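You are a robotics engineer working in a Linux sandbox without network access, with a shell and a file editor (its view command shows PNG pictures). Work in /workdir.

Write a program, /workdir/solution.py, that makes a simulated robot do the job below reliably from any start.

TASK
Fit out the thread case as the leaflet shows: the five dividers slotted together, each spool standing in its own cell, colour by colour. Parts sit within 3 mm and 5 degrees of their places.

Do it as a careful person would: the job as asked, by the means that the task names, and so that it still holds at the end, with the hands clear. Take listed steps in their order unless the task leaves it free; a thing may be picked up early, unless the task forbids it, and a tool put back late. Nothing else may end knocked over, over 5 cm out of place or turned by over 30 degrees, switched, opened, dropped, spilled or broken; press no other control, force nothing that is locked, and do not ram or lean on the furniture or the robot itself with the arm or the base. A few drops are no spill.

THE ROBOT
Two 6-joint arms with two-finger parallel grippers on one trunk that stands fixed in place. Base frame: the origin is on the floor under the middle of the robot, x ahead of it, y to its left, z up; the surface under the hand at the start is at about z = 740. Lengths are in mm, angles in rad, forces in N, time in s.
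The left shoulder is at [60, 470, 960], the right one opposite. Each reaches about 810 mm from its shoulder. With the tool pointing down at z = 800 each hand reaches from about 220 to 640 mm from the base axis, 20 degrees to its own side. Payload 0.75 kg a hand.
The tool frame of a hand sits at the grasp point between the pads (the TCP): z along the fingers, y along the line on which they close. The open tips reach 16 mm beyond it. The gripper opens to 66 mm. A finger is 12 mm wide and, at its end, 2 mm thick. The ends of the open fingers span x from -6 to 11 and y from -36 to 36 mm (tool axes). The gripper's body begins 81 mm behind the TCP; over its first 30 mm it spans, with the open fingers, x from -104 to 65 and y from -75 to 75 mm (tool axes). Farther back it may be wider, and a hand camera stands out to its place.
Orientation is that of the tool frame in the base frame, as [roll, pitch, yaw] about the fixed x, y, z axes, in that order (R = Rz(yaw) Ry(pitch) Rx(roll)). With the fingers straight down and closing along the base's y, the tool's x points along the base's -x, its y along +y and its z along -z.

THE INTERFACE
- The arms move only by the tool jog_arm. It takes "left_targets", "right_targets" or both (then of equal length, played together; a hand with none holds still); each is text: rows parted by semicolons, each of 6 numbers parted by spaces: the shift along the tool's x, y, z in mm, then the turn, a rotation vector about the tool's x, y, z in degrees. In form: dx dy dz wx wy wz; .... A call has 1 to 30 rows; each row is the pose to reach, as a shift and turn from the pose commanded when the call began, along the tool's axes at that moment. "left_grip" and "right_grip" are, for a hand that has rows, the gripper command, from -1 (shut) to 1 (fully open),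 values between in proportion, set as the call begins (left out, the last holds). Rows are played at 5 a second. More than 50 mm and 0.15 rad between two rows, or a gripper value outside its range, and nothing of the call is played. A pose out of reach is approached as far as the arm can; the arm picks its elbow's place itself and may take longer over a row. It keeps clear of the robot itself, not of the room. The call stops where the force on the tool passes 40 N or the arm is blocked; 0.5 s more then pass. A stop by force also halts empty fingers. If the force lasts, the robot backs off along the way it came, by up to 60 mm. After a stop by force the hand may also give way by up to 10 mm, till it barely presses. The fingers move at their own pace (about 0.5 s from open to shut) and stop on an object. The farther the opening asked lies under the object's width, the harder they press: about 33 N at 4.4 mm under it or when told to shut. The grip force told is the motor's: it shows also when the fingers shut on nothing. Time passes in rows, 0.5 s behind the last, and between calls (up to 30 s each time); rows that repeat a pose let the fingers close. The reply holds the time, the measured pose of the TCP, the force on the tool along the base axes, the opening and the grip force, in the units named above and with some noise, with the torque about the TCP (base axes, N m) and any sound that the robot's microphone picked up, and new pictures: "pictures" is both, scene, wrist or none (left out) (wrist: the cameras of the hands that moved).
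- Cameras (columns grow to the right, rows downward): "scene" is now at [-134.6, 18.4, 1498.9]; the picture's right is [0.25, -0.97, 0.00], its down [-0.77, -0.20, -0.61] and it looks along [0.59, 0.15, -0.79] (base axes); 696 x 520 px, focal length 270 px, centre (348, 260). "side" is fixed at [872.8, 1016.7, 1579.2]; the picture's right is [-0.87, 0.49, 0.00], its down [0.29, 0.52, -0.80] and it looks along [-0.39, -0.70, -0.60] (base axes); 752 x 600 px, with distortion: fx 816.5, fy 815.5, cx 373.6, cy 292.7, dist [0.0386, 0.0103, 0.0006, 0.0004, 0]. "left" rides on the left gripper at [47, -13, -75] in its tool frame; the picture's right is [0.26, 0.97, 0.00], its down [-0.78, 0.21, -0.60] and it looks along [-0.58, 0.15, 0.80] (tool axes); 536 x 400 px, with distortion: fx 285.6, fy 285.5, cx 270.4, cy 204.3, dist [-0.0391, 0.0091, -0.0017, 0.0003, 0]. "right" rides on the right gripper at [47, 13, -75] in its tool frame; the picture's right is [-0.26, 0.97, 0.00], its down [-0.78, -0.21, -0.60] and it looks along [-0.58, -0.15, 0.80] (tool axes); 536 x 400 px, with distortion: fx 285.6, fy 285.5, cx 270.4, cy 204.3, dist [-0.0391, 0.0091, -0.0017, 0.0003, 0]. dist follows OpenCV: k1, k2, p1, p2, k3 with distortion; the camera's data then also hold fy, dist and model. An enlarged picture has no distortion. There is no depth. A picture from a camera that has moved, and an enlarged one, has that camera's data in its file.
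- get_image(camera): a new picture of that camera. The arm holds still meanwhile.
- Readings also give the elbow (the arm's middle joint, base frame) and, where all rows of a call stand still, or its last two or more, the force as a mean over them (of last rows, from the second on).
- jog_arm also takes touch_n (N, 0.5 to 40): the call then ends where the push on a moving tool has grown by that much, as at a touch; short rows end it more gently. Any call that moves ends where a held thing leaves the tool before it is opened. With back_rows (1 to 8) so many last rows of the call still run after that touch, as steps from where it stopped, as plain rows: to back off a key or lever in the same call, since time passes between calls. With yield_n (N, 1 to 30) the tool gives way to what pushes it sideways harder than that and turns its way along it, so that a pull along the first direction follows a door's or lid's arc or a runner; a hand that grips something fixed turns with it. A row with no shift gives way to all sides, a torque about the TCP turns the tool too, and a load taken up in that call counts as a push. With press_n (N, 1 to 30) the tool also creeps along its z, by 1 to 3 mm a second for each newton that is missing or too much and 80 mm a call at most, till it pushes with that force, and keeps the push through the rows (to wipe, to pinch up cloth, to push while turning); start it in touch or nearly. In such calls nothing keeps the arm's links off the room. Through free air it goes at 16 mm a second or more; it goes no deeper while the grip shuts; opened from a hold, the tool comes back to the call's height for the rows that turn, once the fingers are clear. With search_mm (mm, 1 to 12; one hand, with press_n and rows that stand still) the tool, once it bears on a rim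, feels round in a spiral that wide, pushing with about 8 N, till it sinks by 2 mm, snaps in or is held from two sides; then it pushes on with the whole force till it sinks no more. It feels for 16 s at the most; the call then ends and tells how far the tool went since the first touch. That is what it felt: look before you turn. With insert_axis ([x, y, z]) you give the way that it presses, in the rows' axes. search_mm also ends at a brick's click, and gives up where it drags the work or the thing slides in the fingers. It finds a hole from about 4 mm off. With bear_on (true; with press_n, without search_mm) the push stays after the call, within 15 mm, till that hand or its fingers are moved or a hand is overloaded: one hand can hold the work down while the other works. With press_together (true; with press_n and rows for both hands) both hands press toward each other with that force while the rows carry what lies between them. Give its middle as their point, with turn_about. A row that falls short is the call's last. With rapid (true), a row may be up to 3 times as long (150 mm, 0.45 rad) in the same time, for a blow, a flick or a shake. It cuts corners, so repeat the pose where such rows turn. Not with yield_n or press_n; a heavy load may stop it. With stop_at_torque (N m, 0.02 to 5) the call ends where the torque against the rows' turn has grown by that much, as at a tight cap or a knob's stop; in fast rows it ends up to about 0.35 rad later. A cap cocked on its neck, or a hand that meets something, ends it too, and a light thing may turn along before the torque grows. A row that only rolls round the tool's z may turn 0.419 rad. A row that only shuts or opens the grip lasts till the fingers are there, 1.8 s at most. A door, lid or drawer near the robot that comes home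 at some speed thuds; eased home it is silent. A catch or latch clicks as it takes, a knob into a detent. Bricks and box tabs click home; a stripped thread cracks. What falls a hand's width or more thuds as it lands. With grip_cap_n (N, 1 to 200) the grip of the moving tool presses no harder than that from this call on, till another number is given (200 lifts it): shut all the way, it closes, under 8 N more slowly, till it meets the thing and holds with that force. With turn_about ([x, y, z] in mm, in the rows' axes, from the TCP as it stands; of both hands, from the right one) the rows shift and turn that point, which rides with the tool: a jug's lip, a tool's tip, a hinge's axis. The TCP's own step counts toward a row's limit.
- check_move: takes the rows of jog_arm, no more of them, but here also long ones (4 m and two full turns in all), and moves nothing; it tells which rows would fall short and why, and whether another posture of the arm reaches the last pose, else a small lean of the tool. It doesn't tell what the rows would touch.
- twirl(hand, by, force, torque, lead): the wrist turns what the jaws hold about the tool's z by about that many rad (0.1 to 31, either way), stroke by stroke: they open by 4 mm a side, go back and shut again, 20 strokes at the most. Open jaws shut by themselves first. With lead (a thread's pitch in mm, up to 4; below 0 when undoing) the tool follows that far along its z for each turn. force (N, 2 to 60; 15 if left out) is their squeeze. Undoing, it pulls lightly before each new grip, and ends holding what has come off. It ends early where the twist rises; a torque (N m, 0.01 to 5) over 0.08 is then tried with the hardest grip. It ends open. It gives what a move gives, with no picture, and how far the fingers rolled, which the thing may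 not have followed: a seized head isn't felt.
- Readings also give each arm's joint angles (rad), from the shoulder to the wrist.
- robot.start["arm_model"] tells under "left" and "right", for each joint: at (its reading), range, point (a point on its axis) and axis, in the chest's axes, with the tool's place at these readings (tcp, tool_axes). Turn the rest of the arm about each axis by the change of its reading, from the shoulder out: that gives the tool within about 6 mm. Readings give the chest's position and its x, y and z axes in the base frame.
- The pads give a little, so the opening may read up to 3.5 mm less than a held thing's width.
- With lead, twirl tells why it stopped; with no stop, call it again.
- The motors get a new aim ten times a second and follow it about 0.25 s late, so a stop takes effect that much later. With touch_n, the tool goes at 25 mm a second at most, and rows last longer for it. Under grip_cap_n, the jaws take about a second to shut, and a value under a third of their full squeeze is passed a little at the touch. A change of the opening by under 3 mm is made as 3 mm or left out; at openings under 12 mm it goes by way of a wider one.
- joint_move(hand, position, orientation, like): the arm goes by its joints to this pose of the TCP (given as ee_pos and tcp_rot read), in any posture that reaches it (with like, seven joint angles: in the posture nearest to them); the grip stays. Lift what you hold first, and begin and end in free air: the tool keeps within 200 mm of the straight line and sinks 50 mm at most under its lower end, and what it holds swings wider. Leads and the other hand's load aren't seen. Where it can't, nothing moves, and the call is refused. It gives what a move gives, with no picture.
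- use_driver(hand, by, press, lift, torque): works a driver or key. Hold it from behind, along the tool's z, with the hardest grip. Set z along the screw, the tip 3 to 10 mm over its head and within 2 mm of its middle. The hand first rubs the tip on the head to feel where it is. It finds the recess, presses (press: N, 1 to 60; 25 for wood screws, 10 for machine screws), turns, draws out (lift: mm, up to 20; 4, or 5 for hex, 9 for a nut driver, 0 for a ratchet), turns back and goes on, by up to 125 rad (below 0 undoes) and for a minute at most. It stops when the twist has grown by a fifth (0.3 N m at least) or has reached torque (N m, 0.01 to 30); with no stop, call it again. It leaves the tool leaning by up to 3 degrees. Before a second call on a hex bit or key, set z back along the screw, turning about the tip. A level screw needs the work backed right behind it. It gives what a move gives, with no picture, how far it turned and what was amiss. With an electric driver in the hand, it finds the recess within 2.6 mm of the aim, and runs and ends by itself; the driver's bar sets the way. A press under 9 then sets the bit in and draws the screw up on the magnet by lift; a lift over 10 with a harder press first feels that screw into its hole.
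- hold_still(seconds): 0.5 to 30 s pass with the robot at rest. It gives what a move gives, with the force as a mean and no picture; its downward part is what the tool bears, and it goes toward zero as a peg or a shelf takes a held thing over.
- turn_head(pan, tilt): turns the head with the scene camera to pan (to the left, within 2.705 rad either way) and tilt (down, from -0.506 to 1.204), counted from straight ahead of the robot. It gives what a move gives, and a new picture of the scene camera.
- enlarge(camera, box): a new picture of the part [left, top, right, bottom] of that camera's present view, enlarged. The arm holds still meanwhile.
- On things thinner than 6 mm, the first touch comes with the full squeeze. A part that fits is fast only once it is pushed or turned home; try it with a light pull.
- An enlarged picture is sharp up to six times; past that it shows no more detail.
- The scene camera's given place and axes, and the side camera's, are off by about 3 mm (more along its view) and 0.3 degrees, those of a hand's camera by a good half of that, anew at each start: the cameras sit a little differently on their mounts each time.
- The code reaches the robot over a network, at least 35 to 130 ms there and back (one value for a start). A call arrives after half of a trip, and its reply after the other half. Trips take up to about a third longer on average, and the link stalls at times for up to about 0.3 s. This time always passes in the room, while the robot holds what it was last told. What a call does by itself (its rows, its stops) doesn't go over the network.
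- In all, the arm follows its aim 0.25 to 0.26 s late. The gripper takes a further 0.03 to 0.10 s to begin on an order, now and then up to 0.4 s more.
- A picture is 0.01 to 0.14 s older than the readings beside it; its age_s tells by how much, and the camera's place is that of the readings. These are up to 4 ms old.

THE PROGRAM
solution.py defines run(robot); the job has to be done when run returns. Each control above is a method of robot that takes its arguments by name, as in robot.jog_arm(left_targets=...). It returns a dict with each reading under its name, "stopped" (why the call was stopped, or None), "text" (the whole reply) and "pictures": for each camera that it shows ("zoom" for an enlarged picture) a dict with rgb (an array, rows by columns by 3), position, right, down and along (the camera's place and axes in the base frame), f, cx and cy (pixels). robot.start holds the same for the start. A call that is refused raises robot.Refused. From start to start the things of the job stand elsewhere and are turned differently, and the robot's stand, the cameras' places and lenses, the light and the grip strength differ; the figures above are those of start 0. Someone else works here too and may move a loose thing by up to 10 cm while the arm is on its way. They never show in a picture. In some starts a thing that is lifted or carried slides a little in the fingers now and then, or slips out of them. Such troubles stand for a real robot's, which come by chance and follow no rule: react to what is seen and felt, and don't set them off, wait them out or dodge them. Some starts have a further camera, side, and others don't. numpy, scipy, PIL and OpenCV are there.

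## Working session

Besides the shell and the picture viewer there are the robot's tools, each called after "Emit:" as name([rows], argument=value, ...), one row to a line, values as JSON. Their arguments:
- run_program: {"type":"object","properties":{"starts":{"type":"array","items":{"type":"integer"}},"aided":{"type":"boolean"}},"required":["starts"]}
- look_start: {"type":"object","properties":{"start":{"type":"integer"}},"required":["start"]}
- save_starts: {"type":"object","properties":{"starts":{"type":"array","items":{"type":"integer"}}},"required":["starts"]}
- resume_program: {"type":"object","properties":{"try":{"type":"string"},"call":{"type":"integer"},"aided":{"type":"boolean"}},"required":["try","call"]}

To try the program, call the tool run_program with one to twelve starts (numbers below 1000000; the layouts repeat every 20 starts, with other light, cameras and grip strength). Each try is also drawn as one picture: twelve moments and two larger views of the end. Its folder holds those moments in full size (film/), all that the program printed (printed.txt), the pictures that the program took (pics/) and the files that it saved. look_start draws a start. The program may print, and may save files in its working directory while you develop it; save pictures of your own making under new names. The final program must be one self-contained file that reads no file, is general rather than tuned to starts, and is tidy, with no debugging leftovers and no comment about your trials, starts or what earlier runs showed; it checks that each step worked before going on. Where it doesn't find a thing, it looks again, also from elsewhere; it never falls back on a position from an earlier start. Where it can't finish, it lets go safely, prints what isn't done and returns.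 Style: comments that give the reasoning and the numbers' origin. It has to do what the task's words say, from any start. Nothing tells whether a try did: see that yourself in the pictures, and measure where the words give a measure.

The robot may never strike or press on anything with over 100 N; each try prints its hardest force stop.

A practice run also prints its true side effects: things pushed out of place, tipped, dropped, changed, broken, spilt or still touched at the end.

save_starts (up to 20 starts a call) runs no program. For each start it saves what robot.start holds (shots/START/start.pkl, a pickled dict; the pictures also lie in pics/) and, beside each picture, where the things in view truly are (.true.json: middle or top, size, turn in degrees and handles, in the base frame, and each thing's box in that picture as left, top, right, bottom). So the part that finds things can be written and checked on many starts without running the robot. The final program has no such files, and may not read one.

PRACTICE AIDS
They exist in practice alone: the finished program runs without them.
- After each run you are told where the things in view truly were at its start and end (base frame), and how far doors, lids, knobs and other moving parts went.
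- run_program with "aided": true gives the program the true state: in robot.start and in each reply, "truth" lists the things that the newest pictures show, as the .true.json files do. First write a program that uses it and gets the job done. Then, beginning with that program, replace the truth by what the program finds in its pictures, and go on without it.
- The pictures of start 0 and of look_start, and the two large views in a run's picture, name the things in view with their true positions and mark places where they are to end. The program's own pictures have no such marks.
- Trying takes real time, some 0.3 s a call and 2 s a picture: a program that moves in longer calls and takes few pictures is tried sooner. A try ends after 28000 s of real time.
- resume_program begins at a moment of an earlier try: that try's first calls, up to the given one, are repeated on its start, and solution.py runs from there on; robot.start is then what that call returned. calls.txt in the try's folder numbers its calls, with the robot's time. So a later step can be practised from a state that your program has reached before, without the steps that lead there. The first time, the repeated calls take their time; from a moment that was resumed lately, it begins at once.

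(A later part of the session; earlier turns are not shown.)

Emit:
run_program(starts=[143,159,151,144,145,146,147,150], aided=true)

```text
start 143: the program ran to its end; ended at 346 s after 212 calls; force stops 0; side effects: none; picture: runs/017_start143/film.png
truly, at the start (base frame, mm): thread case middle [492.0, 55.0, 761.0], turned 59.0 degrees; long divider middle [382.0, 391.0, 763.0], turned 0.0 degrees; long divider middle [381.0, 247.0, 763.0], turned 0.0 degrees; short divider middle [382.0, 355.0, 763.0], turned 0.0 degrees; short divider middle [382.0, 319.0, 763.0], turned 0.0 degrees; short divider middle [381.0, 283.0, 763.0], turned 0.0 degrees; cotton spool middle [484.0, -250.0, 778.0], turned -90.0 degrees; cotton spool middle [347.0, -340.0, 778.0], turned 23.0 degrees; cotton spool middle [577.0, -181.0, 778.0], turned -65.0 degrees; cotton spool middle [416.0, -250.0, 778.0], turned -90.0 degrees; cotton spool middle [552.0, -318.0, 778.0], turned -90.0 degrees; cotton spool middle [348.0, -94.0, 757.0], turned 7.0 degrees; cotton spool middle [416.0, -318.0, 778.0], turned -90.0 degrees; cotton spool middle [552.0, -250.0, 778.0], turned -90.0 degrees; cotton spool middle [416.0, -182.0, 778.0], turned -90.0 degrees; cotton spool middle [490.0, -148.0, 778.0], turned -63.0 degrees
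truly, at the end (base frame, mm): thread case middle [456.0, 56.0, 761.0], turned 61.0 degrees; long divider middle [471.0, 49.0, 767.0], turned -119.0 degrees; long divider middle [425.0, 73.0, 767.0], turned 61.0 degrees; short divider middle [382.0, 354.0, 763.0], turned 0.0 degrees; short divider middle [381.0, 318.0, 763.0], turned 0.0 degrees; short divider middle [381.0, 283.0, 763.0], turned 0.0 degrees; cotton spool middle [484.0, -250.0, 778.0], turned -90.0 degrees; cotton spool middle [347.0, -340.0, 778.0], turned 23.0 degrees; cotton spool middle [577.0, -181.0, 778.0], turned -65.0 degrees; cotton spool middle [416.0, -250.0, 778.0], turned -90.0 degrees; cotton spool middle [552.0, -318.0, 778.0], turned -90.0 degrees; cotton spool middle [348.0, -94.0, 757.0], turned 7.0 degrees; cotton spool middle [416.0, -318.0, 778.0], turned -90.0 degrees; cotton spool middle [552.0, -250.0, 778.0], turned -90.0 degrees; cotton spool middle [416.0, -182.0, 778.0], turned -90.0 degrees; cotton spool middle [490.0, -148.0, 778.0], turned -63.0 degrees

start 159: the program ran to its end; ended at 227 s after 148 calls; force stops 0; side effects: none; picture: runs/017_start159/film.png
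truly, at the start (base frame, mm): thread case middle [363.0, 41.0, 761.0], turned 138.0 degrees; long divider middle [408.0, 433.0, 763.0], turned -7.0 degrees; long divider middle [390.0, 290.0, 763.0], turned -7.0 degrees; short divider middle [404.0, 397.0, 763.0], turned -7.0 degrees; short divider middle [399.0, 362.0, 763.0], turned -7.0 degrees; short divider middle [395.0, 326.0, 763.0], turned -7.0 degrees; cotton spool middle [384.0, -250.0, 778.0], turned -90.0 degrees; cotton spool middle [248.0, -318.0, 778.0], turned -90.0 degrees; cotton spool middle [455.0, -158.0, 778.0], turned 77.0 degrees; cotton spool middle [316.0, -250.0, 778.0], turned -90.0 degrees; cotton spool middle [567.0, -302.0, 770.0], turned 121.0 degrees; cotton spool middle [227.0, -176.0, 778.0], turned -169.0 degrees; cotton spool middle [316.0, -318.0, 778.0], turned -90.0 degrees; cotton spool middle [452.0, -250.0, 778.0], turned -90.0 degrees; cotton spool middle [316.0, -182.0, 778.0], turned -90.0 degrees; cotton spool middle [384.0, -182.0, 778.0], turned -90.0 degrees
truly, at the end (base frame, mm): thread case middle [361.0, 43.0, 761.0], turned 137.0 degrees; long divider middle [373.0, 55.0, 767.0], turned -43.0 degrees; long divider middle [338.0, 17.0, 767.0], turned -43.0 degrees; short divider middle [404.0, 400.0, 763.0], turned -7.0 degrees; short divider middle [399.0, 365.0, 763.0], turned -7.0 degrees; short divider middle [395.0, 329.0, 763.0], turned -7.0 degrees; cotton spool middle [384.0, -250.0, 778.0], turned -90.0 degrees; cotton spool middle [248.0, -318.0, 778.0], turned -90.0 degrees; cotton spool middle [455.0, -158.0, 778.0], turned 77.0 degrees; cotton spool middle [316.0, -250.0, 778.0], turned -90.0 degrees; cotton spool middle [567.0, -302.0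, 770.0], turned 121.0 degrees; cotton spool middle [227.0, -176.0, 778.0], turned -169.0 degrees; cotton spool middle [316.0, -318.0, 778.0], turned -90.0 degrees; cotton spool middle [452.0, -250.0, 778.0], turned -90.0 degrees; cotton spool middle [316.0, -182.0, 778.0], turned -90.0 degrees; cotton spool middle [384.0, -182.0, 778.0], turned -90.0 degrees

start 151: the program ran to its end; ended at 1641 s after 677 calls; force stops 0; side effects: none; picture: runs/017_start151/film.png
truly, at the start (base frame, mm): thread case middle [393.0, 34.0, 761.0], turned -167.0 degrees; long divider middle [451.0, 431.0, 763.0], turned -18.0 degrees; long divider middle [405.0, 294.0, 763.0], turned -18.0 degrees; short divider middle [439.0, 397.0, 763.0], turned -18.0 degrees; short divider middle [428.0, 362.0, 763.0], turned -18.0 degrees; short divider middle [417.0, 328.0, 763.0], turned -18.0 degrees; cotton spool middle [461.0, -255.0, 778.0], turned 133.0 degrees; cotton spool middle [315.0, -354.0, 778.0], turned -156.0 degrees; cotton spool middle [496.0, -187.0, 778.0], turned -84.0 degrees; cotton spool middle [368.0, -268.0, 778.0], turned -84.0 degrees; cotton spool middle [676.0, -256.0, 770.0], turned -53.0 degrees; cotton spool middle [298.0, -181.0, 778.0], turned -68.0 degrees; cotton spool middle [375.0, -336.0, 778.0], turned -84.0 degrees; cotton spool middle [539.0, -251.0, 778.0], turned 172.0 degrees; cotton spool middle [361.0, -200.0, 778.0], turned -84.0 degrees; cotton spool middle [429.0, -193.0, 778.0], turned -84.0 degrees
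truly, at the end (base frame, mm): thread case middle [391.0, 37.0, 761.0], turned -167.0 degrees; long divider middle [387.0, 53.0, 767.0], turned 13.0 degrees; long divider middle [399.0, 3.0, 767.0], turned 13.0 degrees; short divider middle [440.0, 402.0, 763.0], turned -19.0 degrees; short divider middle [429.0, 368.0, 763.0], turned -19.0 degrees; short divider middle [444.0, 40.0, 767.0], turned -77.0 degrees; cotton spool middle [461.0, -255.0, 778.0], turned 133.0 degrees; cotton spool middle [315.0, -354.0, 778.0], turned -156.0 degrees; cotton spool middle [496.0, -187.0, 778.0], turned -84.0 degrees; cotton spool middle [368.0, -268.0, 778.0], turned -84.0 degrees; cotton spool middle [676.0, -256.0, 770.0], turned -53.0 degrees; cotton spool middle [298.0, -181.0, 778.0], turned -68.0 degrees; cotton spool middle [375.0, -336.0, 778.0], turned -84.0 degrees; cotton spool middle [539.0, -251.0, 778.0], turned 172.0 degrees; cotton spool middle [361.0, -200.0, 778.0], turned -84.0 degrees; cotton spool middle [429.0, -193.0, 778.0], turned -84.0 degrees

start 144: the program ran to its end; ended at 558 s after 332 calls; force stops 4, the hardest at 44 N; side effects: none; picture: runs/017_start144/film.png
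truly, at the start (base frame, mm): thread case middle [554.0, -24.0, 761.0], turned -100.0 degrees; long divider middle [507.0, 339.0, 763.0], turned -16.0 degrees; long divider middle [468.0, 201.0, 763.0], turned -16.0 degrees; short divider middle [497.0, 305.0, 763.0], turned -16.0 degrees; short divider middle [488.0, 270.0, 763.0], turned -16.0 degrees; short divider middle [478.0, 235.0, 763.0], turned -16.0 degrees; cotton spool middle [534.0, -350.0, 778.0], turned -90.0 degrees; cotton spool middle [398.0, -417.0, 778.0], turned -90.0 degrees; cotton spool middle [601.0, -254.0, 778.0], turned -7.0 degrees; cotton spool middle [466.0, -350.0, 778.0], turned -90.0 degrees; cotton spool middle [620.0, -416.0, 778.0], turned -90.0 degrees; cotton spool middle [389.0, -255.0, 778.0], turned 30.0 degrees; cotton spool middle [466.0, -418.0, 778.0], turned -90.0 degrees; cotton spool middle [602.0, -350.0, 778.0], turned -90.0 degrees; cotton spool middle [467.0, -282.0, 778.0], turned -90.0 degrees; cotton spool middle [535.0, -282.0, 778.0], turned -90.0 degrees
truly, at the end (base frame, mm): thread case middle [386.0, 18.0, 761.0], turned -88.0 degrees; long divider middle [421.0, 19.0, 767.0], turned -88.0 degrees; long divider middle [369.0, 17.0, 767.0], turned 92.0 degrees; short divider middle [496.0, 302.0, 763.0], turned -15.0 degrees; short divider middle [487.0, 267.0, 763.0], turned -15.0 degrees; short divider middle [480.0, 232.0, 763.0], turned -15.0 degrees; cotton spool middle [534.0, -350.0, 778.0], turned -90.0 degrees; cotton spool middle [398.0, -417.0, 778.0], turned -90.0 degrees; cotton spool middle [601.0, -254.0, 778.0], turned -7.0 degrees; cotton spool middle [466.0, -350.0, 778.0], turned -90.0 degrees; cotton spool middle [620.0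, -416.0, 778.0], turned -90.0 degrees; cotton spool middle [389.0, -255.0, 778.0], turned 30.0 degrees; cotton spool middle [466.0, -418.0, 778.0], turned -90.0 degrees; cotton spool middle [602.0, -350.0, 778.0], turned -90.0 degrees; cotton spool middle [467.0, -282.0, 778.0], turned -90.0 degrees; cotton spool middle [535.0, -282.0, 778.0], turned -90.0 degrees

start 145: the program ran to its end; ended at 202 s after 140 calls; force stops 0; side effects: none; picture: runs/017_start145/film.png
truly, at the start (base frame, mm): thread case middle [414.0, 61.0, 761.0], turned 103.0 degrees; long divider middle [439.0, 429.0, 763.0], turned -21.0 degrees; long divider middle [387.0, 295.0, 763.0], turned -21.0 degrees; short divider middle [426.0, 395.0, 763.0], turned -21.0 degrees; short divider middle [413.0, 362.0, 763.0], turned -21.0 degrees; short divider middle [400.0, 328.0, 763.0], turned -21.0 degrees; cotton spool middle [434.0, -250.0, 778.0], turned -90.0 degrees; cotton spool middle [281.0, -345.0, 778.0], turned 102.0 degrees; cotton spool middle [499.0, -149.0, 778.0], turned 167.0 degrees; cotton spool middle [366.0, -250.0, 778.0], turned -90.0 degrees; cotton spool middle [677.0, -249.0, 770.0], turned -46.0 degrees; cotton spool middle [289.0, -171.0, 778.0], turned 125.0 degrees; cotton spool middle [366.0, -318.0, 778.0], turned -90.0 degrees; cotton spool middle [536.0, -244.0, 778.0], turned -85.0 degrees; cotton spool middle [366.0, -182.0, 778.0], turned -90.0 degrees; cotton spool middle [434.0, -182.0, 778.0], turned -90.0 degrees
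truly, at the end (base frame, mm): thread case middle [411.0, 68.0, 761.0], turned 102.0 degrees; long divider middle [377.0, 60.0, 767.0], turned -78.0 degrees; long divider middle [428.0, 71.0, 767.0], turned -78.0 degrees; short divider middle [425.0, 395.0, 763.0], turned -21.0 degrees; short divider middle [412.0, 361.0, 763.0], turned -21.0 degrees; short divider middle [399.0, 327.0, 763.0], turned -21.0 degrees; cotton spool middle [434.0, -250.0, 778.0], turned -90.0 degrees; cotton spool middle [281.0, -345.0, 778.0], turned 102.0 degrees; cotton spool middle [499.0, -149.0, 778.0], turned 167.0 degrees; cotton spool middle [366.0, -250.0, 778.0], turned -90.0 degrees; cotton spool middle [677.0, -249.0, 770.0], turned -46.0 degrees; cotton spool middle [289.0, -171.0, 778.0], turned 125.0 degrees; cotton spool middle [366.0, -318.0, 778.0], turned -90.0 degrees; cotton spool middle [536.0, -244.0, 778.0], turned -85.0 degrees; cotton spool middle [366.0, -182.0, 778.0], turned -90.0 degrees; cotton spool middle [434.0, -182.0, 778.0], turned -90.0 degrees

start 146: the program ran to its end; ended at 357 s after 253 calls; force stops 0; side effects: none; picture: runs/017_start146/film.png
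truly, at the start (base frame, mm): thread case middle [365.0, 48.0, 761.0], turned 31.0 degrees; long divider middle [385.0, 423.0, 763.0], turned 10.0 degrees; long divider middle [410.0, 281.0, 763.0], turned 10.0 degrees; short divider middle [391.0, 388.0, 763.0], turned 10.0 degrees; short divider middle [397.0, 352.0, 763.0], turned 10.0 degrees; short divider middle [403.0, 317.0, 763.0], turned 10.0 degrees; cotton spool middle [382.0, -250.0, 778.0], turned -81.0 degrees; cotton spool middle [258.0, -337.0, 778.0], turned -81.0 degrees; cotton spool middle [475.0, -161.0, 778.0], turned -177.0 degrees; cotton spool middle [315.0, -260.0, 778.0], turned -81.0 degrees; cotton spool middle [460.0, -307.0, 778.0], turned -81.0 degrees; cotton spool middle [238.0, -203.0, 778.0], turned -81.0 degrees; cotton spool middle [325.0, -327.0, 778.0], turned -81.0 degrees; cotton spool middle [453.0, -229.0, 778.0], turned -149.0 degrees; cotton spool middle [305.0, -193.0, 778.0], turned -81.0 degrees; cotton spool middle [372.0, -182.0, 778.0], turned -81.0 degrees
truly, at the end (base frame, mm): thread case middle [362.0, 54.0, 761.0], turned 31.0 degrees; long divider middle [343.0, 84.0, 767.0], turned 31.0 degrees; long divider middle [370.0, 39.0, 767.0], turned -149.0 degrees; short divider middle [391.0, 393.0, 763.0], turned 10.0 degrees; short divider middle [397.0, 357.0, 763.0], turned 10.0 degrees; short divider middle [401.0, 88.0, 767.0], turned -59.0 degrees; cotton spool middle [382.0, -250.0, 778.0], turned -81.0 degrees; cotton spool middle [258.0, -337.0, 778.0], turned -81.0 degrees; cotton spool middle [475.0, -161.0, 778.0], turned -177.0 degrees; cotton spool middle [315.0, -260.0, 778.0], turned -81.0 degrees; cotton spool middle [460.0, -307.0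, 778.0], turned -81.0 degrees; cotton spool middle [238.0, -203.0, 778.0], turned -81.0 degrees; cotton spool middle [325.0, -327.0, 778.0], turned -81.0 degrees; cotton spool middle [453.0, -229.0, 778.0], turned -149.0 degrees; cotton spool middle [305.0, -193.0, 778.0], turned -81.0 degrees; cotton spool middle [372.0, -182.0, 778.0], turned -81.0 degrees

start 147: the program ran to its end; ended at 573 s after 366 calls; force stops 0; side effects: none; picture: runs/017_start147/film.png
truly, at the start (base frame, mm): thread case middle [415.0, -128.0, 761.0], turned -99.0 degrees; long divider middle [365.0, 273.0, 763.0], turned 25.0 degrees; long divider middle [426.0, 142.0, 763.0], turned 25.0 degrees; short divider middle [380.0, 240.0, 763.0], turned 25.0 degrees; short divider middle [395.0, 208.0, 763.0], turned 25.0 degrees; short divider middle [411.0, 175.0, 763.0], turned 25.0 degrees; cotton spool middle [430.0, -405.0, 778.0], turned -91.0 degrees; cotton spool middle [206.0, -491.0, 757.0], turned 87.0 degrees; cotton spool middle [500.0, -339.0, 778.0], turned -91.0 degrees; cotton spool middle [362.0, -404.0, 778.0], turned -91.0 degrees; cotton spool middle [497.0, -475.0, 778.0], turned -91.0 degrees; cotton spool middle [263.0, -330.0, 778.0], turned 74.0 degrees; cotton spool middle [361.0, -472.0, 778.0], turned -91.0 degrees; cotton spool middle [498.0, -407.0, 778.0], turned -91.0 degrees; cotton spool middle [364.0, -336.0, 778.0], turned -91.0 degrees; cotton spool middle [436.0, -305.0, 778.0], turned 2.0 degrees
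truly, at the end (base frame, mm): thread case middle [352.0, -63.0, 761.0], turned -98.0 degrees; long divider middle [335.0, -60.0, 767.0], turned -98.0 degrees; long divider middle [386.0, -67.0, 767.0], turned 82.0 degrees; short divider middle [376.0, 246.0, 763.0], turned 26.0 degrees; short divider middle [360.0, -64.0, 767.0], turned -8.0 degrees; short divider middle [353.0, -115.0, 767.0], turned -8.0 degrees; cotton spool middle [430.0, -405.0, 778.0], turned -91.0 degrees; cotton spool middle [206.0, -491.0, 757.0], turned 87.0 degrees; cotton spool middle [500.0, -339.0, 778.0], turned -91.0 degrees; cotton spool middle [362.0, -404.0, 778.0], turned -91.0 degrees; cotton spool middle [497.0, -475.0, 778.0], turned -91.0 degrees; cotton spool middle [263.0, -330.0, 778.0], turned 74.0 degrees; cotton spool middle [361.0, -472.0, 778.0], turned -91.0 degrees; cotton spool middle [498.0, -407.0, 778.0], turned -91.0 degrees; cotton spool middle [364.0, -336.0, 778.0], turned -91.0 degrees; cotton spool middle [436.0, -305.0, 778.0], turned 2.0 degrees

start 150: the program ran to its end; ended at 284 s after 179 calls; force stops 0; side effects: none; picture: runs/017_start150/film.png
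truly, at the start (base frame, mm): thread case middle [377.0, -7.0, 761.0], turned -174.0 degrees; long divider middle [306.0, 387.0, 763.0], turned -1.0 degrees; long divider middle [304.0, 243.0, 763.0], turned -1.0 degrees; short divider middle [305.0, 351.0, 763.0], turned -1.0 degrees; short divider middle [305.0, 315.0, 763.0], turned -1.0 degrees; short divider middle [304.0, 279.0, 763.0], turned -1.0 degrees; cotton spool middle [383.0, -256.0, 778.0], turned -88.0 degrees; cotton spool middle [249.0, -329.0, 778.0], turned -88.0 degrees; cotton spool middle [455.0, -152.0, 778.0], turned -108.0 degrees; cotton spool middle [315.0, -259.0, 778.0], turned -88.0 degrees; cotton spool middle [542.0, -314.0, 757.0], turned 103.0 degrees; cotton spool middle [216.0, -110.0, 757.0], turned -168.0 degrees; cotton spool middle [317.0, -327.0, 778.0], turned -88.0 degrees; cotton spool middle [451.0, -254.0, 778.0], turned -88.0 degrees; cotton spool middle [313.0, -191.0, 778.0], turned -88.0 degrees; cotton spool middle [381.0, -188.0, 778.0], turned -88.0 degrees
truly, at the end (base frame, mm): thread case middle [376.0, -4.0, 761.0], turned -174.0 degrees; long divider middle [374.0, 13.0, 767.0], turned -174.0 degrees; long divider middle [380.0, -39.0, 767.0], turned -174.0 degrees; short divider middle [305.0, 358.0, 763.0], turned 0.0 degrees; short divider middle [305.0, 322.0, 763.0], turned 0.0 degrees; short divider middle [429.0, -8.0, 767.0], turned -84.0 degrees; cotton spool middle [383.0, -256.0, 778.0], turned -88.0 degrees; cotton spool middle [249.0, -329.0, 778.0], turned -88.0 degrees; cotton spool middle [455.0, -152.0, 778.0], turned -108.0 degrees; cotton spool middle [315.0, -259.0, 778.0], turned -88.0 degrees; cotton spool middle [542.0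, -314.0, 757.0], turned 103.0 degrees; cotton spool middle [216.0, -110.0, 757.0], turned -168.0 degrees; cotton spool middle [317.0, -327.0, 778.0], turned -88.0 degrees; cotton spool middle [451.0, -254.0, 778.0], turned -88.0 degrees; cotton spool middle [313.0, -191.0, 778.0], turned -88.0 degrees; cotton spool middle [381.0, -188.0, 778.0], turned -88.0 degrees
```

```bash
cd /workdir; ls runs | tail -20; wc -l src/*.py
```

```text
014_start84
014_start87
015_start101
015_start102
016_start123
016_start125
016_start126
016_start130
016_start131
016_start132
016_start137
016_start139
017_start143
017_start144
017_start145
017_start146
017_start147
017_start150
017_start151
017_start159
    70 src/a_head.py
   235 src/b_shapes.py
   249 src/c_fit.py
    88 src/c_gfind.py
   264 src/d_arm.py
   329 src/e_room.py
   194 src/f_moves.py
   302 src/g_job.py
   246 src/h_job.py
  1977 total
```

```bash
cd /workdir; cat dev/story.sh; cat dev/drop.py; cat dev/harness.py
```

```text
#!/bin/bash
for d in /workdir/runs/$1_*; do echo -n "== ${d##*start} "; sed -n '/!!/,$p' $d/trace.txt | grep '!!\|HAND_OVER\|TAKE.*case\|MAKE_ROOM\|Error\|line \|END' | sed 's/While trying to [^:]*://; s/ divider//g; s/(stopped in row//; s/the force on the tool passed its limit//; s/ cpu.*//' | cut -c1-75 | uniq -f1 | head -${2:-14} | tr -s ' ' | tr '\n' ';'; echo; done
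"""Practice only: let one divider fall on its way, and do the dividers alone."""
from harness import *
import harness
K=int(os.getcwd().split('start')[-1].split('_')[0]) if 'start' in os.getcwd() else 0
PLAN={123:(0,.15),125:(1,.45),126:(2,.3),130:(3,.6),131:(4,1.),132:(0,1.),137:(2,.8),139:(1,.7),143:(0,.15),159:(1,.7),151:(2,1.)}
rng=np.random.default_rng(K); WHICH,FRAC=PLAN.get(K,(K%4,rng.uniform(0,.25))); DONE=[]
def travel(s,arm,goal,width=None):
    if arm.held in s.dividers and sum(d.slot is not None for d in s.dividers)==WHICH and not DONE:
        DONE.append(arm.held); path=s.route(arm,goal,arm.width); arm.follow(path[:max(1,int(FRAC*len(path)))])
        arm.follow([arm.goal]*2,width=9,push=TOUCHING); arm.follow([arm.goal]*3,width=0,push=TOUCHING); raise Trouble('DROP %d %.2f'%(WHICH,FRAC))
    Job.travel(s,arm,goal,width)
def steps(s): return (x for x in Job.steps(s) if not DONE or DONE[0].slot is None)
T.travel,T.steps=travel,steps
"""Runs the real Job with logging: trace.txt, log.pkl (calls), states.pkl (before each look/survey/step)."""
from redo import *
from basic import Rec
import traceback, builtins
def snap(o,r):
    f=io.BytesIO()
    class P(pickle.Pickler):
        def persistent_id(s,x):
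            if x is r: return 'r'
            if isinstance(x,np.ndarray):
                if x.size>100000: return 'big'
                for i,sl in enumerate(SLOTS):
                    if x is sl: return 'slot%d'%i
    P(f).dump(o); return f.getvalue()
G=types.SimpleNamespace()
def P(*a): print('[%d]'%G.r.n,*a,file=G.f,flush=True)
def f1(v): return ' '.join('%.1f'%x for x in np.ravel(v))
def rel(J,b):
    L=inv(J.case.pose)@b.pose
    if b in J.spools:
        c=min(CELLS,key=lambda c:norm((c-L)[:2,3])); L=inv(c)@L
        return 'cell(%s|%s)'%(f1(L[:3,3]),f1(L[:2,2]/DEG)) if norm(L[:2,3])<40 else 'at(%s|%.0f)'%(f1(b.middle),lean(b.pose)/DEG)
    if b in J.dividers:
        h=b.shape.half[0]; e=np.array([(h,0,-15),(-h,0,-15)])
        C=min((carry(inv(s@w)@L,e)-e-30*Z for s in SLOTS for w in BOTH_WAYS),key=lambda c:norm(c[:,:2]))
        return 'slot(%s|%s|%.1f)'%(f1(C[0]),f1(C[1]),L[2,1]/DEG) if norm(C[:,:2])<40 else ''
    return 'at(%s %.1f)'%(f1(b.pose[:2,3]),heading(b.pose[:3,0])/DEG) if b is J.case else ''
def traced(name,keep):
    def f(s,*a,**k):
        if keep: pickle.dump((G.r.n,name,snap((s.__dict__,a,k),G.r)),G.s); G.s.flush()
        if name!='look': P(name.upper(),'t=%.0f'%G.r.t,*[getattr(x,'name',getattr(x,'side','')) for x in a])
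        try: return getattr(Job,name)(s,*a,**k)
        finally:
            if name=='look' and FITS and len(FITS[-1].looks)==2:
                fit=FITS[-1]; (w,parts),(h,_)=fit.looks; arm=a[0]; sp=lambda *k:'%.0f/%d'%(100*fit.support(*k)[0],fit.support(*k)[1])
                bad=[b.name for b in parts if b not in a and sum((~e.crease).sum() for e in fit.edges if e.body is b)>25 and fit.support(b)[0]<.25]
                P('  r%.0f'%fit.reach0,'w'+sp(None,w),'m%.1f'%norm(fit.freedoms[0].moved[:3]),*[b.name[:4]+' '+sp(b,w)+' '+sp(b,h)+' '+rel(s,b) for b in a[1:]],
                  'hold(%s|%.1f)'%(f1(carry(arm.hold,arm.held.shape.middle)),np.arctan2(arm.hold[0,2],-arm.hold[2,2])/DEG) if arm.held else '',*(['BAD',bad] if bad else []))
            if name=='survey': P('  missing',[b.name for b in (*s.dividers,*s.spools) if b.pose is None],'lying',[b.name for b in s.spools+s.dividers if b.pose is not None and lean(b.pose)>.2])
    return f
class T(Job):
    def note(s,*a): P('NOTE',*a)
for n in 'look survey fit_divider fit_spool return_case make_room search withdraw'.split(): setattr(T,n,traced(n,True))
for n in 'take slot_in set_down drag hand_over inspect'.split(): setattr(T,n,traced(n,False))
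_settle=Arm.settle
def settle(s,pose,*a,**k):
    n=G.r.n; offs=[]; tr=s.trace
    def t(*a,**k): r=tr(*a,**k); offs.append(norm(twist_to(pose,s.pose)*(1,1,.6,60,60,60))); return r
    s.trace=t
    try: _settle(s,pose,*a,**k)
    finally:
        del s.trace; G.offs.append(offs)
        if offs and (max(offs)>9 or offs[-1]>3): P('  SETTLE',f1(offs))
def begin(robot):
    Arm.settle=settle; G.offs=[]
    G.r=Rec(robot); G.f=open('trace.txt','w'); G.s=open('states.pkl','wb'); G.t=time.time(); sol.print=lambda *a:P('!!',*a)
def go(robot,action=None):
    begin(robot)
    try: J=T(G.r); (action or T.work)(J)
    except Exception as e: P('!!',traceback.format_exc()); print(repr(e))
    P('END t=%.0f cpu %.0f real %.0f'%(G.r.t,time.process_time(),time.time()-G.t),'offs',f1(np.percentile([o[0] for o in G.offs if o]+[0],(50,90,100))))
def resume(robot,run,call,action=None):
    begin(robot); st=[s for s in states(run) if s[0]==call and s[1]!='look'][0]
    try: J,a,k=restore(st,G.r,T); (action or (lambda J,*a:getattr(J,st[1])(*a)))(J,*a)
    except Exception as e: P('!!',traceback.format_exc()); print(repr(e))
    P('END t=%.0f cpu %.0f real %.0f'%(G.r.t,time.process_time(),time.time()-G.t))
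```

```bash
cd /workdir; dev/story.sh 017 30; cat src/a_head.py src/b_shapes.py
```

```text
== 143 [57] !! DROP 0 0.15;[67] !! the long cannot be taken as it lies;[74] MAKE_ROOM t=122;[126] !! the long cannot be taken as it lies;[133] MAKE_ROOM t=202;[156] HAND_OVER t=256 long ;[212] END t=346;
== 144 [26] !! the case is not where it was expected;[34] TAKE t=66 left case ;[75] !! DROP 0 0.20;[85] !! the long cannot be taken as it lies;[92] MAKE_ROOM t=155;[141] !! the long cannot be taken as it lies;[148] MAKE_ROOM t=235;[167] !! the left arm was stopped 4 (left hand): at 40 N (the readings a;[185] !! the left arm was stopped 4 (left hand): at 44 N (the readings a;[203] !! the left arm was stopped 4 (left hand): at 41 N (the readings a;[222] !! the left arm was stopped 1 (left hand): at 40 N (the readings a;[241] !! the fingers closed to 32.3 mm on the long;[262] HAND_OVER t=452 long ;[332] END t=558;
== 145 [80] !! DROP 1 0.15;[140] END t=202;
== 146 [124] !! the long is not right down;[196] !! DROP 2 0.20;[253] END t=357;
== 147 [262] !! DROP 3 0.25;[285] !! the fingers closed to 0.0 mm on the short;[306] HAND_OVER t=476 short ;[366] END t=573;
== 150 [126] !! DROP 2 0.00;[179] END t=284;
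== 151 [120] !! DROP 2 1.00;[206] !! the short is not to be found;[677] END t=1641;
== 159 [83] !! DROP 1 0.70;[148] END t=227;
"""Fit out the thread case: slot in the five dividers, then stand the twelve spools in their cells."""

import collections
import contextlib
import functools
import itertools
import operator

import cv2
import numpy as np
from scipy.spatial.transform import Rotation

cv2.setNumThreads(1)

# ---------------------------------------------------------------------------------------------
# Poses: 4 x 4 matrices in mm. A twist is a shift (mm) and a rotation vector (rad).
# ---------------------------------------------------------------------------------------------

X, Y, Z = np.eye(3)
DEG = np.pi / 180
inv, norm = np.linalg.inv, np.linalg.norm
by_score = operator.itemgetter(0)   # options are tuples that begin with their cost or merit


def unit(v):
    return v / np.maximum(norm(v, axis=-1, keepdims=True), 1e-12)


def frame(rot, pos):
    pose = np.eye(4)
    pose[:3, :3], pose[:3, 3] = rot, pos
    return pose


def shift(x=0.0, y=0.0, z=0.0):
    return frame(np.eye(3), (x, y, z))


def turn(vector):
    return frame(cv2.Rodrigues(np.asarray(vector, float))[0], 0)


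def carry(pose, points):
    return np.asarray(points, float) @ pose[:3, :3].T + pose[:3, 3]


def twist_to(goal, pose):
    """The twist, in base axes and about the pose's own origin, that takes pose to goal."""
    spin = Rotation.from_matrix(goal[:3, :3] @ pose[:3, :3].T).as_rotvec()
    return np.r_[goal[:3, 3] - pose[:3, 3], spin]


def twisted(pose, twist, about=None):
    about = pose[:3, 3] if about is None else about
    return shift(*(about + twist[:3])) @ turn(twist[3:]) @ shift(*-about) @ pose


def heading(vector):
    return np.arctan2(vector[1], vector[0])


def wrapped(angle):
    return (angle + np.pi) % (2 * np.pi) - np.pi


def lean(pose):
    """The angle between the pose's z axis and straight up."""
    return np.arccos(np.clip(pose[2, 2], -1, 1))


# ---------------------------------------------------------------------------------------------
# The parts: sizes and colours, measured in enlarged pictures of them.
# ---------------------------------------------------------------------------------------------

TABLE = 740.0                       # height of the table top, from the task
PITCH = 52.0                        # from cell to cell: 48 mm of cell and 4 mm of divider
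RIM, FLOOR, FEET = 42.0, 12.0, 4.0  # heights in the case, above the table
INNER, OUTER = (102.0, 76.0), (114.0, 88.0)     # half sizes of the case
GROOVE = (5.0, 5.0)                 # width and depth
SPOOL_HEIGHT = 60.0

# A tone is (mean of the logs of R, G and B; log R/G; log G/B). Shade and exposure change only
# the first figure, and the cameras' casts move the other two by about 0.05.
TONES = {
    "table": (4.60, 0.02, 0.18), "board": (4.55, 0.18, 0.45), "felt": (3.70, 0.00, 0.30),
    "oak": (4.25, 0.43, 0.62), "birch": (4.60, 0.22, 0.54), "core": (4.60, 0.10, 0.24),
    "bore": (3.90, 0.08, 0.20), "brass": (4.10, 0.35, 1.00), "baize": (3.50, -0.05, 0.38),
    "paper": (4.80, 0.08, 0.27), "ink": (4.10, 0.17, 0.39), "robot": (3.80, 0.05, 0.10),
    "beyond": (4.30, 0.28, 0.45),
    "red": (3.85, 1.12, 0.21), "orange": (4.15, 0.68, 1.00), "yellow": (4.28, 0.23, 1.37),
    "green": (3.92, -0.50, 0.90), "teal": (4.05, -0.90, 0.23), "blue": (4.00, -0.20, -0.44),
    "purple": (4.15, 0.55, -0.47), "pink": (4.45, 0.56, 0.03), "brown": (3.75, 0.35, 0.46),
    "white": (4.85, 0.06, 0.25), "grey": (4.38, 0.05, 0.19), "black": (3.40, 0.07, 0.20),
}
STUFF = {name: number for number, name in enumerate(TONES)}
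TONE = np.array(list(TONES.values()), np.float32)
# Strong colours pale in shade and in glare, so they are allowed to stray farther.
TONE_SPREAD = np.c_[np.full(len(TONE), 0.55),
                    0.07 + 0.17 * abs(TONE[:, 1:] - TONE[0, 1:])].astype(np.float32)
TONE_SPREAD[STUFF["beyond"]] *= 2       # past the table's edge there is mostly wood, but not only
SCATTER = np.random.default_rng(0).uniform(size=(400, 3))       # for sampling a volume


class Boxes:
    """A shape made of boxes along its own axes, each (stuff, x0, x1, y0, y1, z0, z1)."""

    def __init__(self, boxes, plain=()):
        self.stuff = np.array([STUFF[box[0]] for box in boxes])
        spans = np.sort(np.array([box[1:] for box in boxes], np.float32).reshape(-1, 3, 2))
        self.low, self.high = spans[..., 0], spans[..., 1]
        self.half = (self.high.max(0) - self.low.min(0)) / 2
        self.middle, self.radius = self.low.min(0) + self.half, norm(self.half)
        self.edges = [(np.insert(corner, axis, span[axis, 0]), axis, np.ptp(span[axis]))
                      for span, box in zip(spans, boxes) if box[0] not in plain
                      for axis in range(3)
                      for corner in itertools.product(*np.delete(span, axis, 0))]

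    def outline(self, eye, step):
        """Points about a step apart on all edges, and the edges' directions there."""
        start, axis, length = (np.array(column) for column in zip(*self.edges))
        count = np.maximum(np.round(length / step), 1).astype(int)
        edge = np.repeat(np.arange(len(count)), count)
        along = (np.arange(len(edge)) - (np.cumsum(count) - count)[edge] + 0.5) / count[edge]
        way = np.eye(3)[axis[edge]]
        return start[edge] + way * (along * length[edge])[:, None], way

    def cast(self, eye, rays):
        """For each ray the distance to the shape (inf if it misses), the stuff and the face."""
        slope = np.ascontiguousarray(1 / np.where(rays == 0, 1e-9, rays).T, np.float32)[:, None]
        a, b = (np.ascontiguousarray((ends - eye).T, np.float32)[..., None] * slope
                for ends in (self.low, self.high))
        near = np.minimum(a, b)
        enter = near.max(0)
        enter[(enter > np.maximum(a, b).min(0)) | (enter < 0)] = np.inf
        ray, box = np.arange(len(rays)), enter.argmin(0)
        return enter[box, ray], self.stuff[box], near[:, box, ray].argmax(0)

    def inside(self, stuff):
        boxes = np.resize(np.flatnonzero(self.stuff == stuff), len(SCATTER))
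        return self.low[boxes] + SCATTER * (self.high - self.low)[boxes]

    def distance(self, points):
        gap = np.maximum(self.low - points[:, None], points[:, None] - self.high)
        return (norm(np.maximum(gap, 0), axis=2) + np.minimum(gap.max(2), 0)).min(1)


class Drums:
    """A shape made of cone sections round its own z axis, each (stuff, z0, z1, r0, r1)."""

    def __init__(self, drums):
        self.stuff = np.array([STUFF[drum[0]] for drum in drums])
        self.drums = np.array([drum[1:] for drum in drums], float)
        self.half = np.array([self.drums[:, 2:].max()] * 2 + [self.drums[:, 1].max() / 2])
        self.middle, self.radius = Z * self.half, norm(self.half[1:])

    def outline(self, eye, step):
        points, ways = [], []
        for z0, z1, r0, r1 in self.drums:
            for z, r in ((z0, r0), (z1, r1)):
                angle = np.linspace(0, 2 * np.pi, max(12, int(2 * np.pi * r / step)), False)
                points.append(np.c_[r * np.cos(angle), r * np.sin(angle), 0 * angle + z])
                ways.append(np.c_[-np.sin(angle), np.cos(angle), 0 * angle])
            # The two lines along which the line of sight grazes the mantle.
            graze = (r0 + (r1 - r0) * (eye[2] - z0) / (z1 - z0)) / max(norm(eye[:2]), 1e-6)
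            for angle in heading(eye) + np.arccos([graze] * 2) * (1, -1) if abs(graze) < 1 else ():
                out = np.array([np.cos(angle), np.sin(angle), 0])
                line = (r1 - r0) * out + (z1 - z0) * Z
                count = max(1, round(norm(line) / step))
                points.append(r0 * out + z0 * Z + np.outer(np.arange(count) + 0.5, line / count))
                ways.append(np.tile(unit(line), (count, 1)))
        return np.vstack(points), np.vstack(ways)

    def cast(self, eye, rays):
        z0, z1, r0, r1 = self.drums.T
        taper = (r1 - r0) / (z1 - z0)
        flat, rise = rays[:, :2], rays[:, 2:] + 1e-12
        at_eye = r0 + taper * (eye[2] - z0)
        square, cross, far = (flat ** 2).sum(1)[:, None], flat @ eye[:2, None], eye[:2] @ eye[:2]
        a, b = square - (taper * rise) ** 2, cross - at_eye * taper * rise
        root = b * b - a * (far - at_eye ** 2)
        mantle = (-b - np.sqrt(abs(root))) / a
        height = eye[2] + mantle * rise
        mantle[(root < 0) | (height < z0) | (height > z1)] = np.inf
        cap = (np.where(rise < 0, z1, z0) - eye[2]) / rise
        cap[far + 2 * cap * cross + cap ** 2 * square > np.where(rise < 0, r1, r0) ** 2] = np.inf
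        both = np.c_[mantle, cap]
        both[both < 0] = np.inf
        face = both.argmin(1)
        return both[np.arange(len(rays)), face], self.stuff[face % len(z0)], face

    def inside(self, stuff):
        drums = self.drums[self.stuff == stuff]
        size = drums[:, 2:].max() * np.sqrt(2)
        return (SCATTER - (0.5, 0.5, 0)) * (size, size, np.ptp(drums[:, :2])) + Z * drums[0, 0]

    def distance(self, points):
        z0, z1, r0, r1 = self.drums.T
        out = norm(points[:, :2], axis=1)[:, None] - np.maximum(r0, r1)
        over = np.maximum(z0 - points[:, 2:], points[:, 2:] - z1)
        outside = np.hypot(np.maximum(out, 0), np.maximum(over, 0))
        return (outside + np.minimum(np.maximum(out, over), 0)).min(1)


def between(half, cuts, width):
    """The pieces that are left of -half..half after slots of that width are cut out."""
    ends = [-half, *(cut + side * width / 2 for cut in cuts for side in (-1, 1)), half]
    return zip(ends[::2], ends[1::2])


SHORT_AT, LONG_AT = (-PITCH, 0.0, PITCH), (-PITCH / 2, PITCH / 2)


def case_shape():
    """Origin on the table under its middle, x along the long side, the knob towards -y."""
    (ix, iy), (ox, oy), (width, depth) = INNER, OUTER, GROOVE
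    boxes = [("felt", -ix - depth, ix + depth, -iy - depth, iy + depth, FEET + 1, FLOOR),
             ("brass", -9, 9, -oy, -oy - 18, 15, 33)]
    for s in (-1, 1):
        boxes += [("oak", -ox, ox, s * (iy + depth), s * oy, FEET, RIM),
                  ("oak", s * (ix + depth), s * ox, -oy, oy, FEET, RIM)]
        boxes += [("oak", a, b, s * iy, s * (iy + depth), FLOOR, RIM)
                  for a, b in between(ix + depth, SHORT_AT, width)]
        boxes += [("oak", s * ix, s * (ix + depth), a, b, FLOOR, RIM)
                  for a, b in between(iy, LONG_AT, width)]
    return Boxes(boxes, plain=("brass",))


def divider_shape(long):
    """Origin in the middle, x along it, z up. Long ones are notched above, short ones below."""
    half, cuts, up = (106.5, SHORT_AT, 15) if long else (80.5, LONG_AT, -15)
    return Boxes([("birch", -half, half, -2, 2, -up, 0)]
                 + [("birch", a, b, -2, 2, 0, up) for a, b in between(half, cuts, GROOVE[0])])


RACK_AT = (-72.0, 72.0, -36.0, 0.0, 36.0)       # the rack's slots: two long ones, three short ones
PLANK = 8.0                                     # thickness of the rack's base and of the board
COMB = 18.0                                     # height of the rack's two slotted bars


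def rack_shape():
    """Origin in the middle of the underside, x along the dividers."""
    return Boxes([("birch", -124.8, 124.8, -94.8, 94.8, 0, PLANK - 0.5),
                  ("baize", -118.8, 118.8, -88.8, 88.8, 1, PLANK)]
                 + [("birch", x - 5, x + 5, a, b, PLANK, COMB) for x in (-58, 66)
                    for a, b in between(84.5, sorted(RACK_AT), 5)])


def board_shape():
    return Boxes([("board", -140, 140, -104, 104, 0, PLANK)])


def surround_shape(a, b):
    """All that is seen past the edges of a table top with these half sizes."""
    return Boxes([box for s in (-1, 1) for box in (("beyond", s * a, s * 3000, -3000, 3000, -13, -12),
                                                   ("beyond", -a, a, s * b, s * 3000, -13, -12))])


LEANING = shift(z=5) @ turn(Y * 30 * DEG)       # how the leaflet stands on its foot


def leaflet_shape():
    """An A3 card, origin in the middle of its lower edge, with its eight drawings as patches."""
    drawings = [(-151, 69, 46, 36), (-50, 72, 40, 26), (52, 59, 40, 26), (153, 59, 40, 26)]
    drawings += [(y, 191, 40, 26) for y in (-151, -50, 52, 153)]
    return Boxes([("paper", 0, 8, -212, 212, -2, 303)]
                 + [("ink", -0.1, 1, y - w, y + w, z - h, z + h) for y, z, w, h in drawings],
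                 plain=("ink",))


def spool_shape(colour):
    """Origin in the middle of the foot, z up: flange, thread, shoulder, tube and its bore."""
    return Drums([("core", 0, 2.5, 18, 18), (colour, 3.5, 8, 15.8, 16.8), (colour, 8, 50, 16.8, 16.8),
                  (colour, 50, 55, 16.8, 15), ("core", 55, SPOOL_HEIGHT, 5.7, 5.7),
                  ("bore", 59.9, SPOOL_HEIGHT + 0.01, 4.2, 4.2)])


LYING = shift(-SPOOL_HEIGHT / 2, 0, 18) @ turn(Y * 91.4 * DEG)    # on its flange and its shoulder
HALF_TURN = turn(Z * np.pi)


class Body:
    def __init__(self, name, shape, pose=None, on=None):
        self.name, self.shape, self.pose = name, shape, pose
        self.on = on                # the body or arm that carries it; None for the table
        self.slot = None            # once it is seated: its pose in the case
        self.source = None          # where it was last picked up
        self.missed = 0             # how often a hand has come for it in vain

    @property
    def middle(self):
        return carry(self.pose, self.shape.middle)

    def distance(self, points):
        return self.shape.distance(carry(inv(self.pose), np.atleast_2d(points)))

    def upended(self, pose):
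        return pose @ twisted(np.eye(4), np.r_[0, 0, 0, Y * np.pi], self.shape.middle)


# The deck that the arms stand on; it juts out over the table's edge.
DECK = Body("deck", Boxes([("robot", -300, 181, -640, 640, 788, 834)]
                         + [("robot", -30, 150, y - 90, y + 90, 834, 1000) for y in (-470, 470)]),
            np.eye(4))
```

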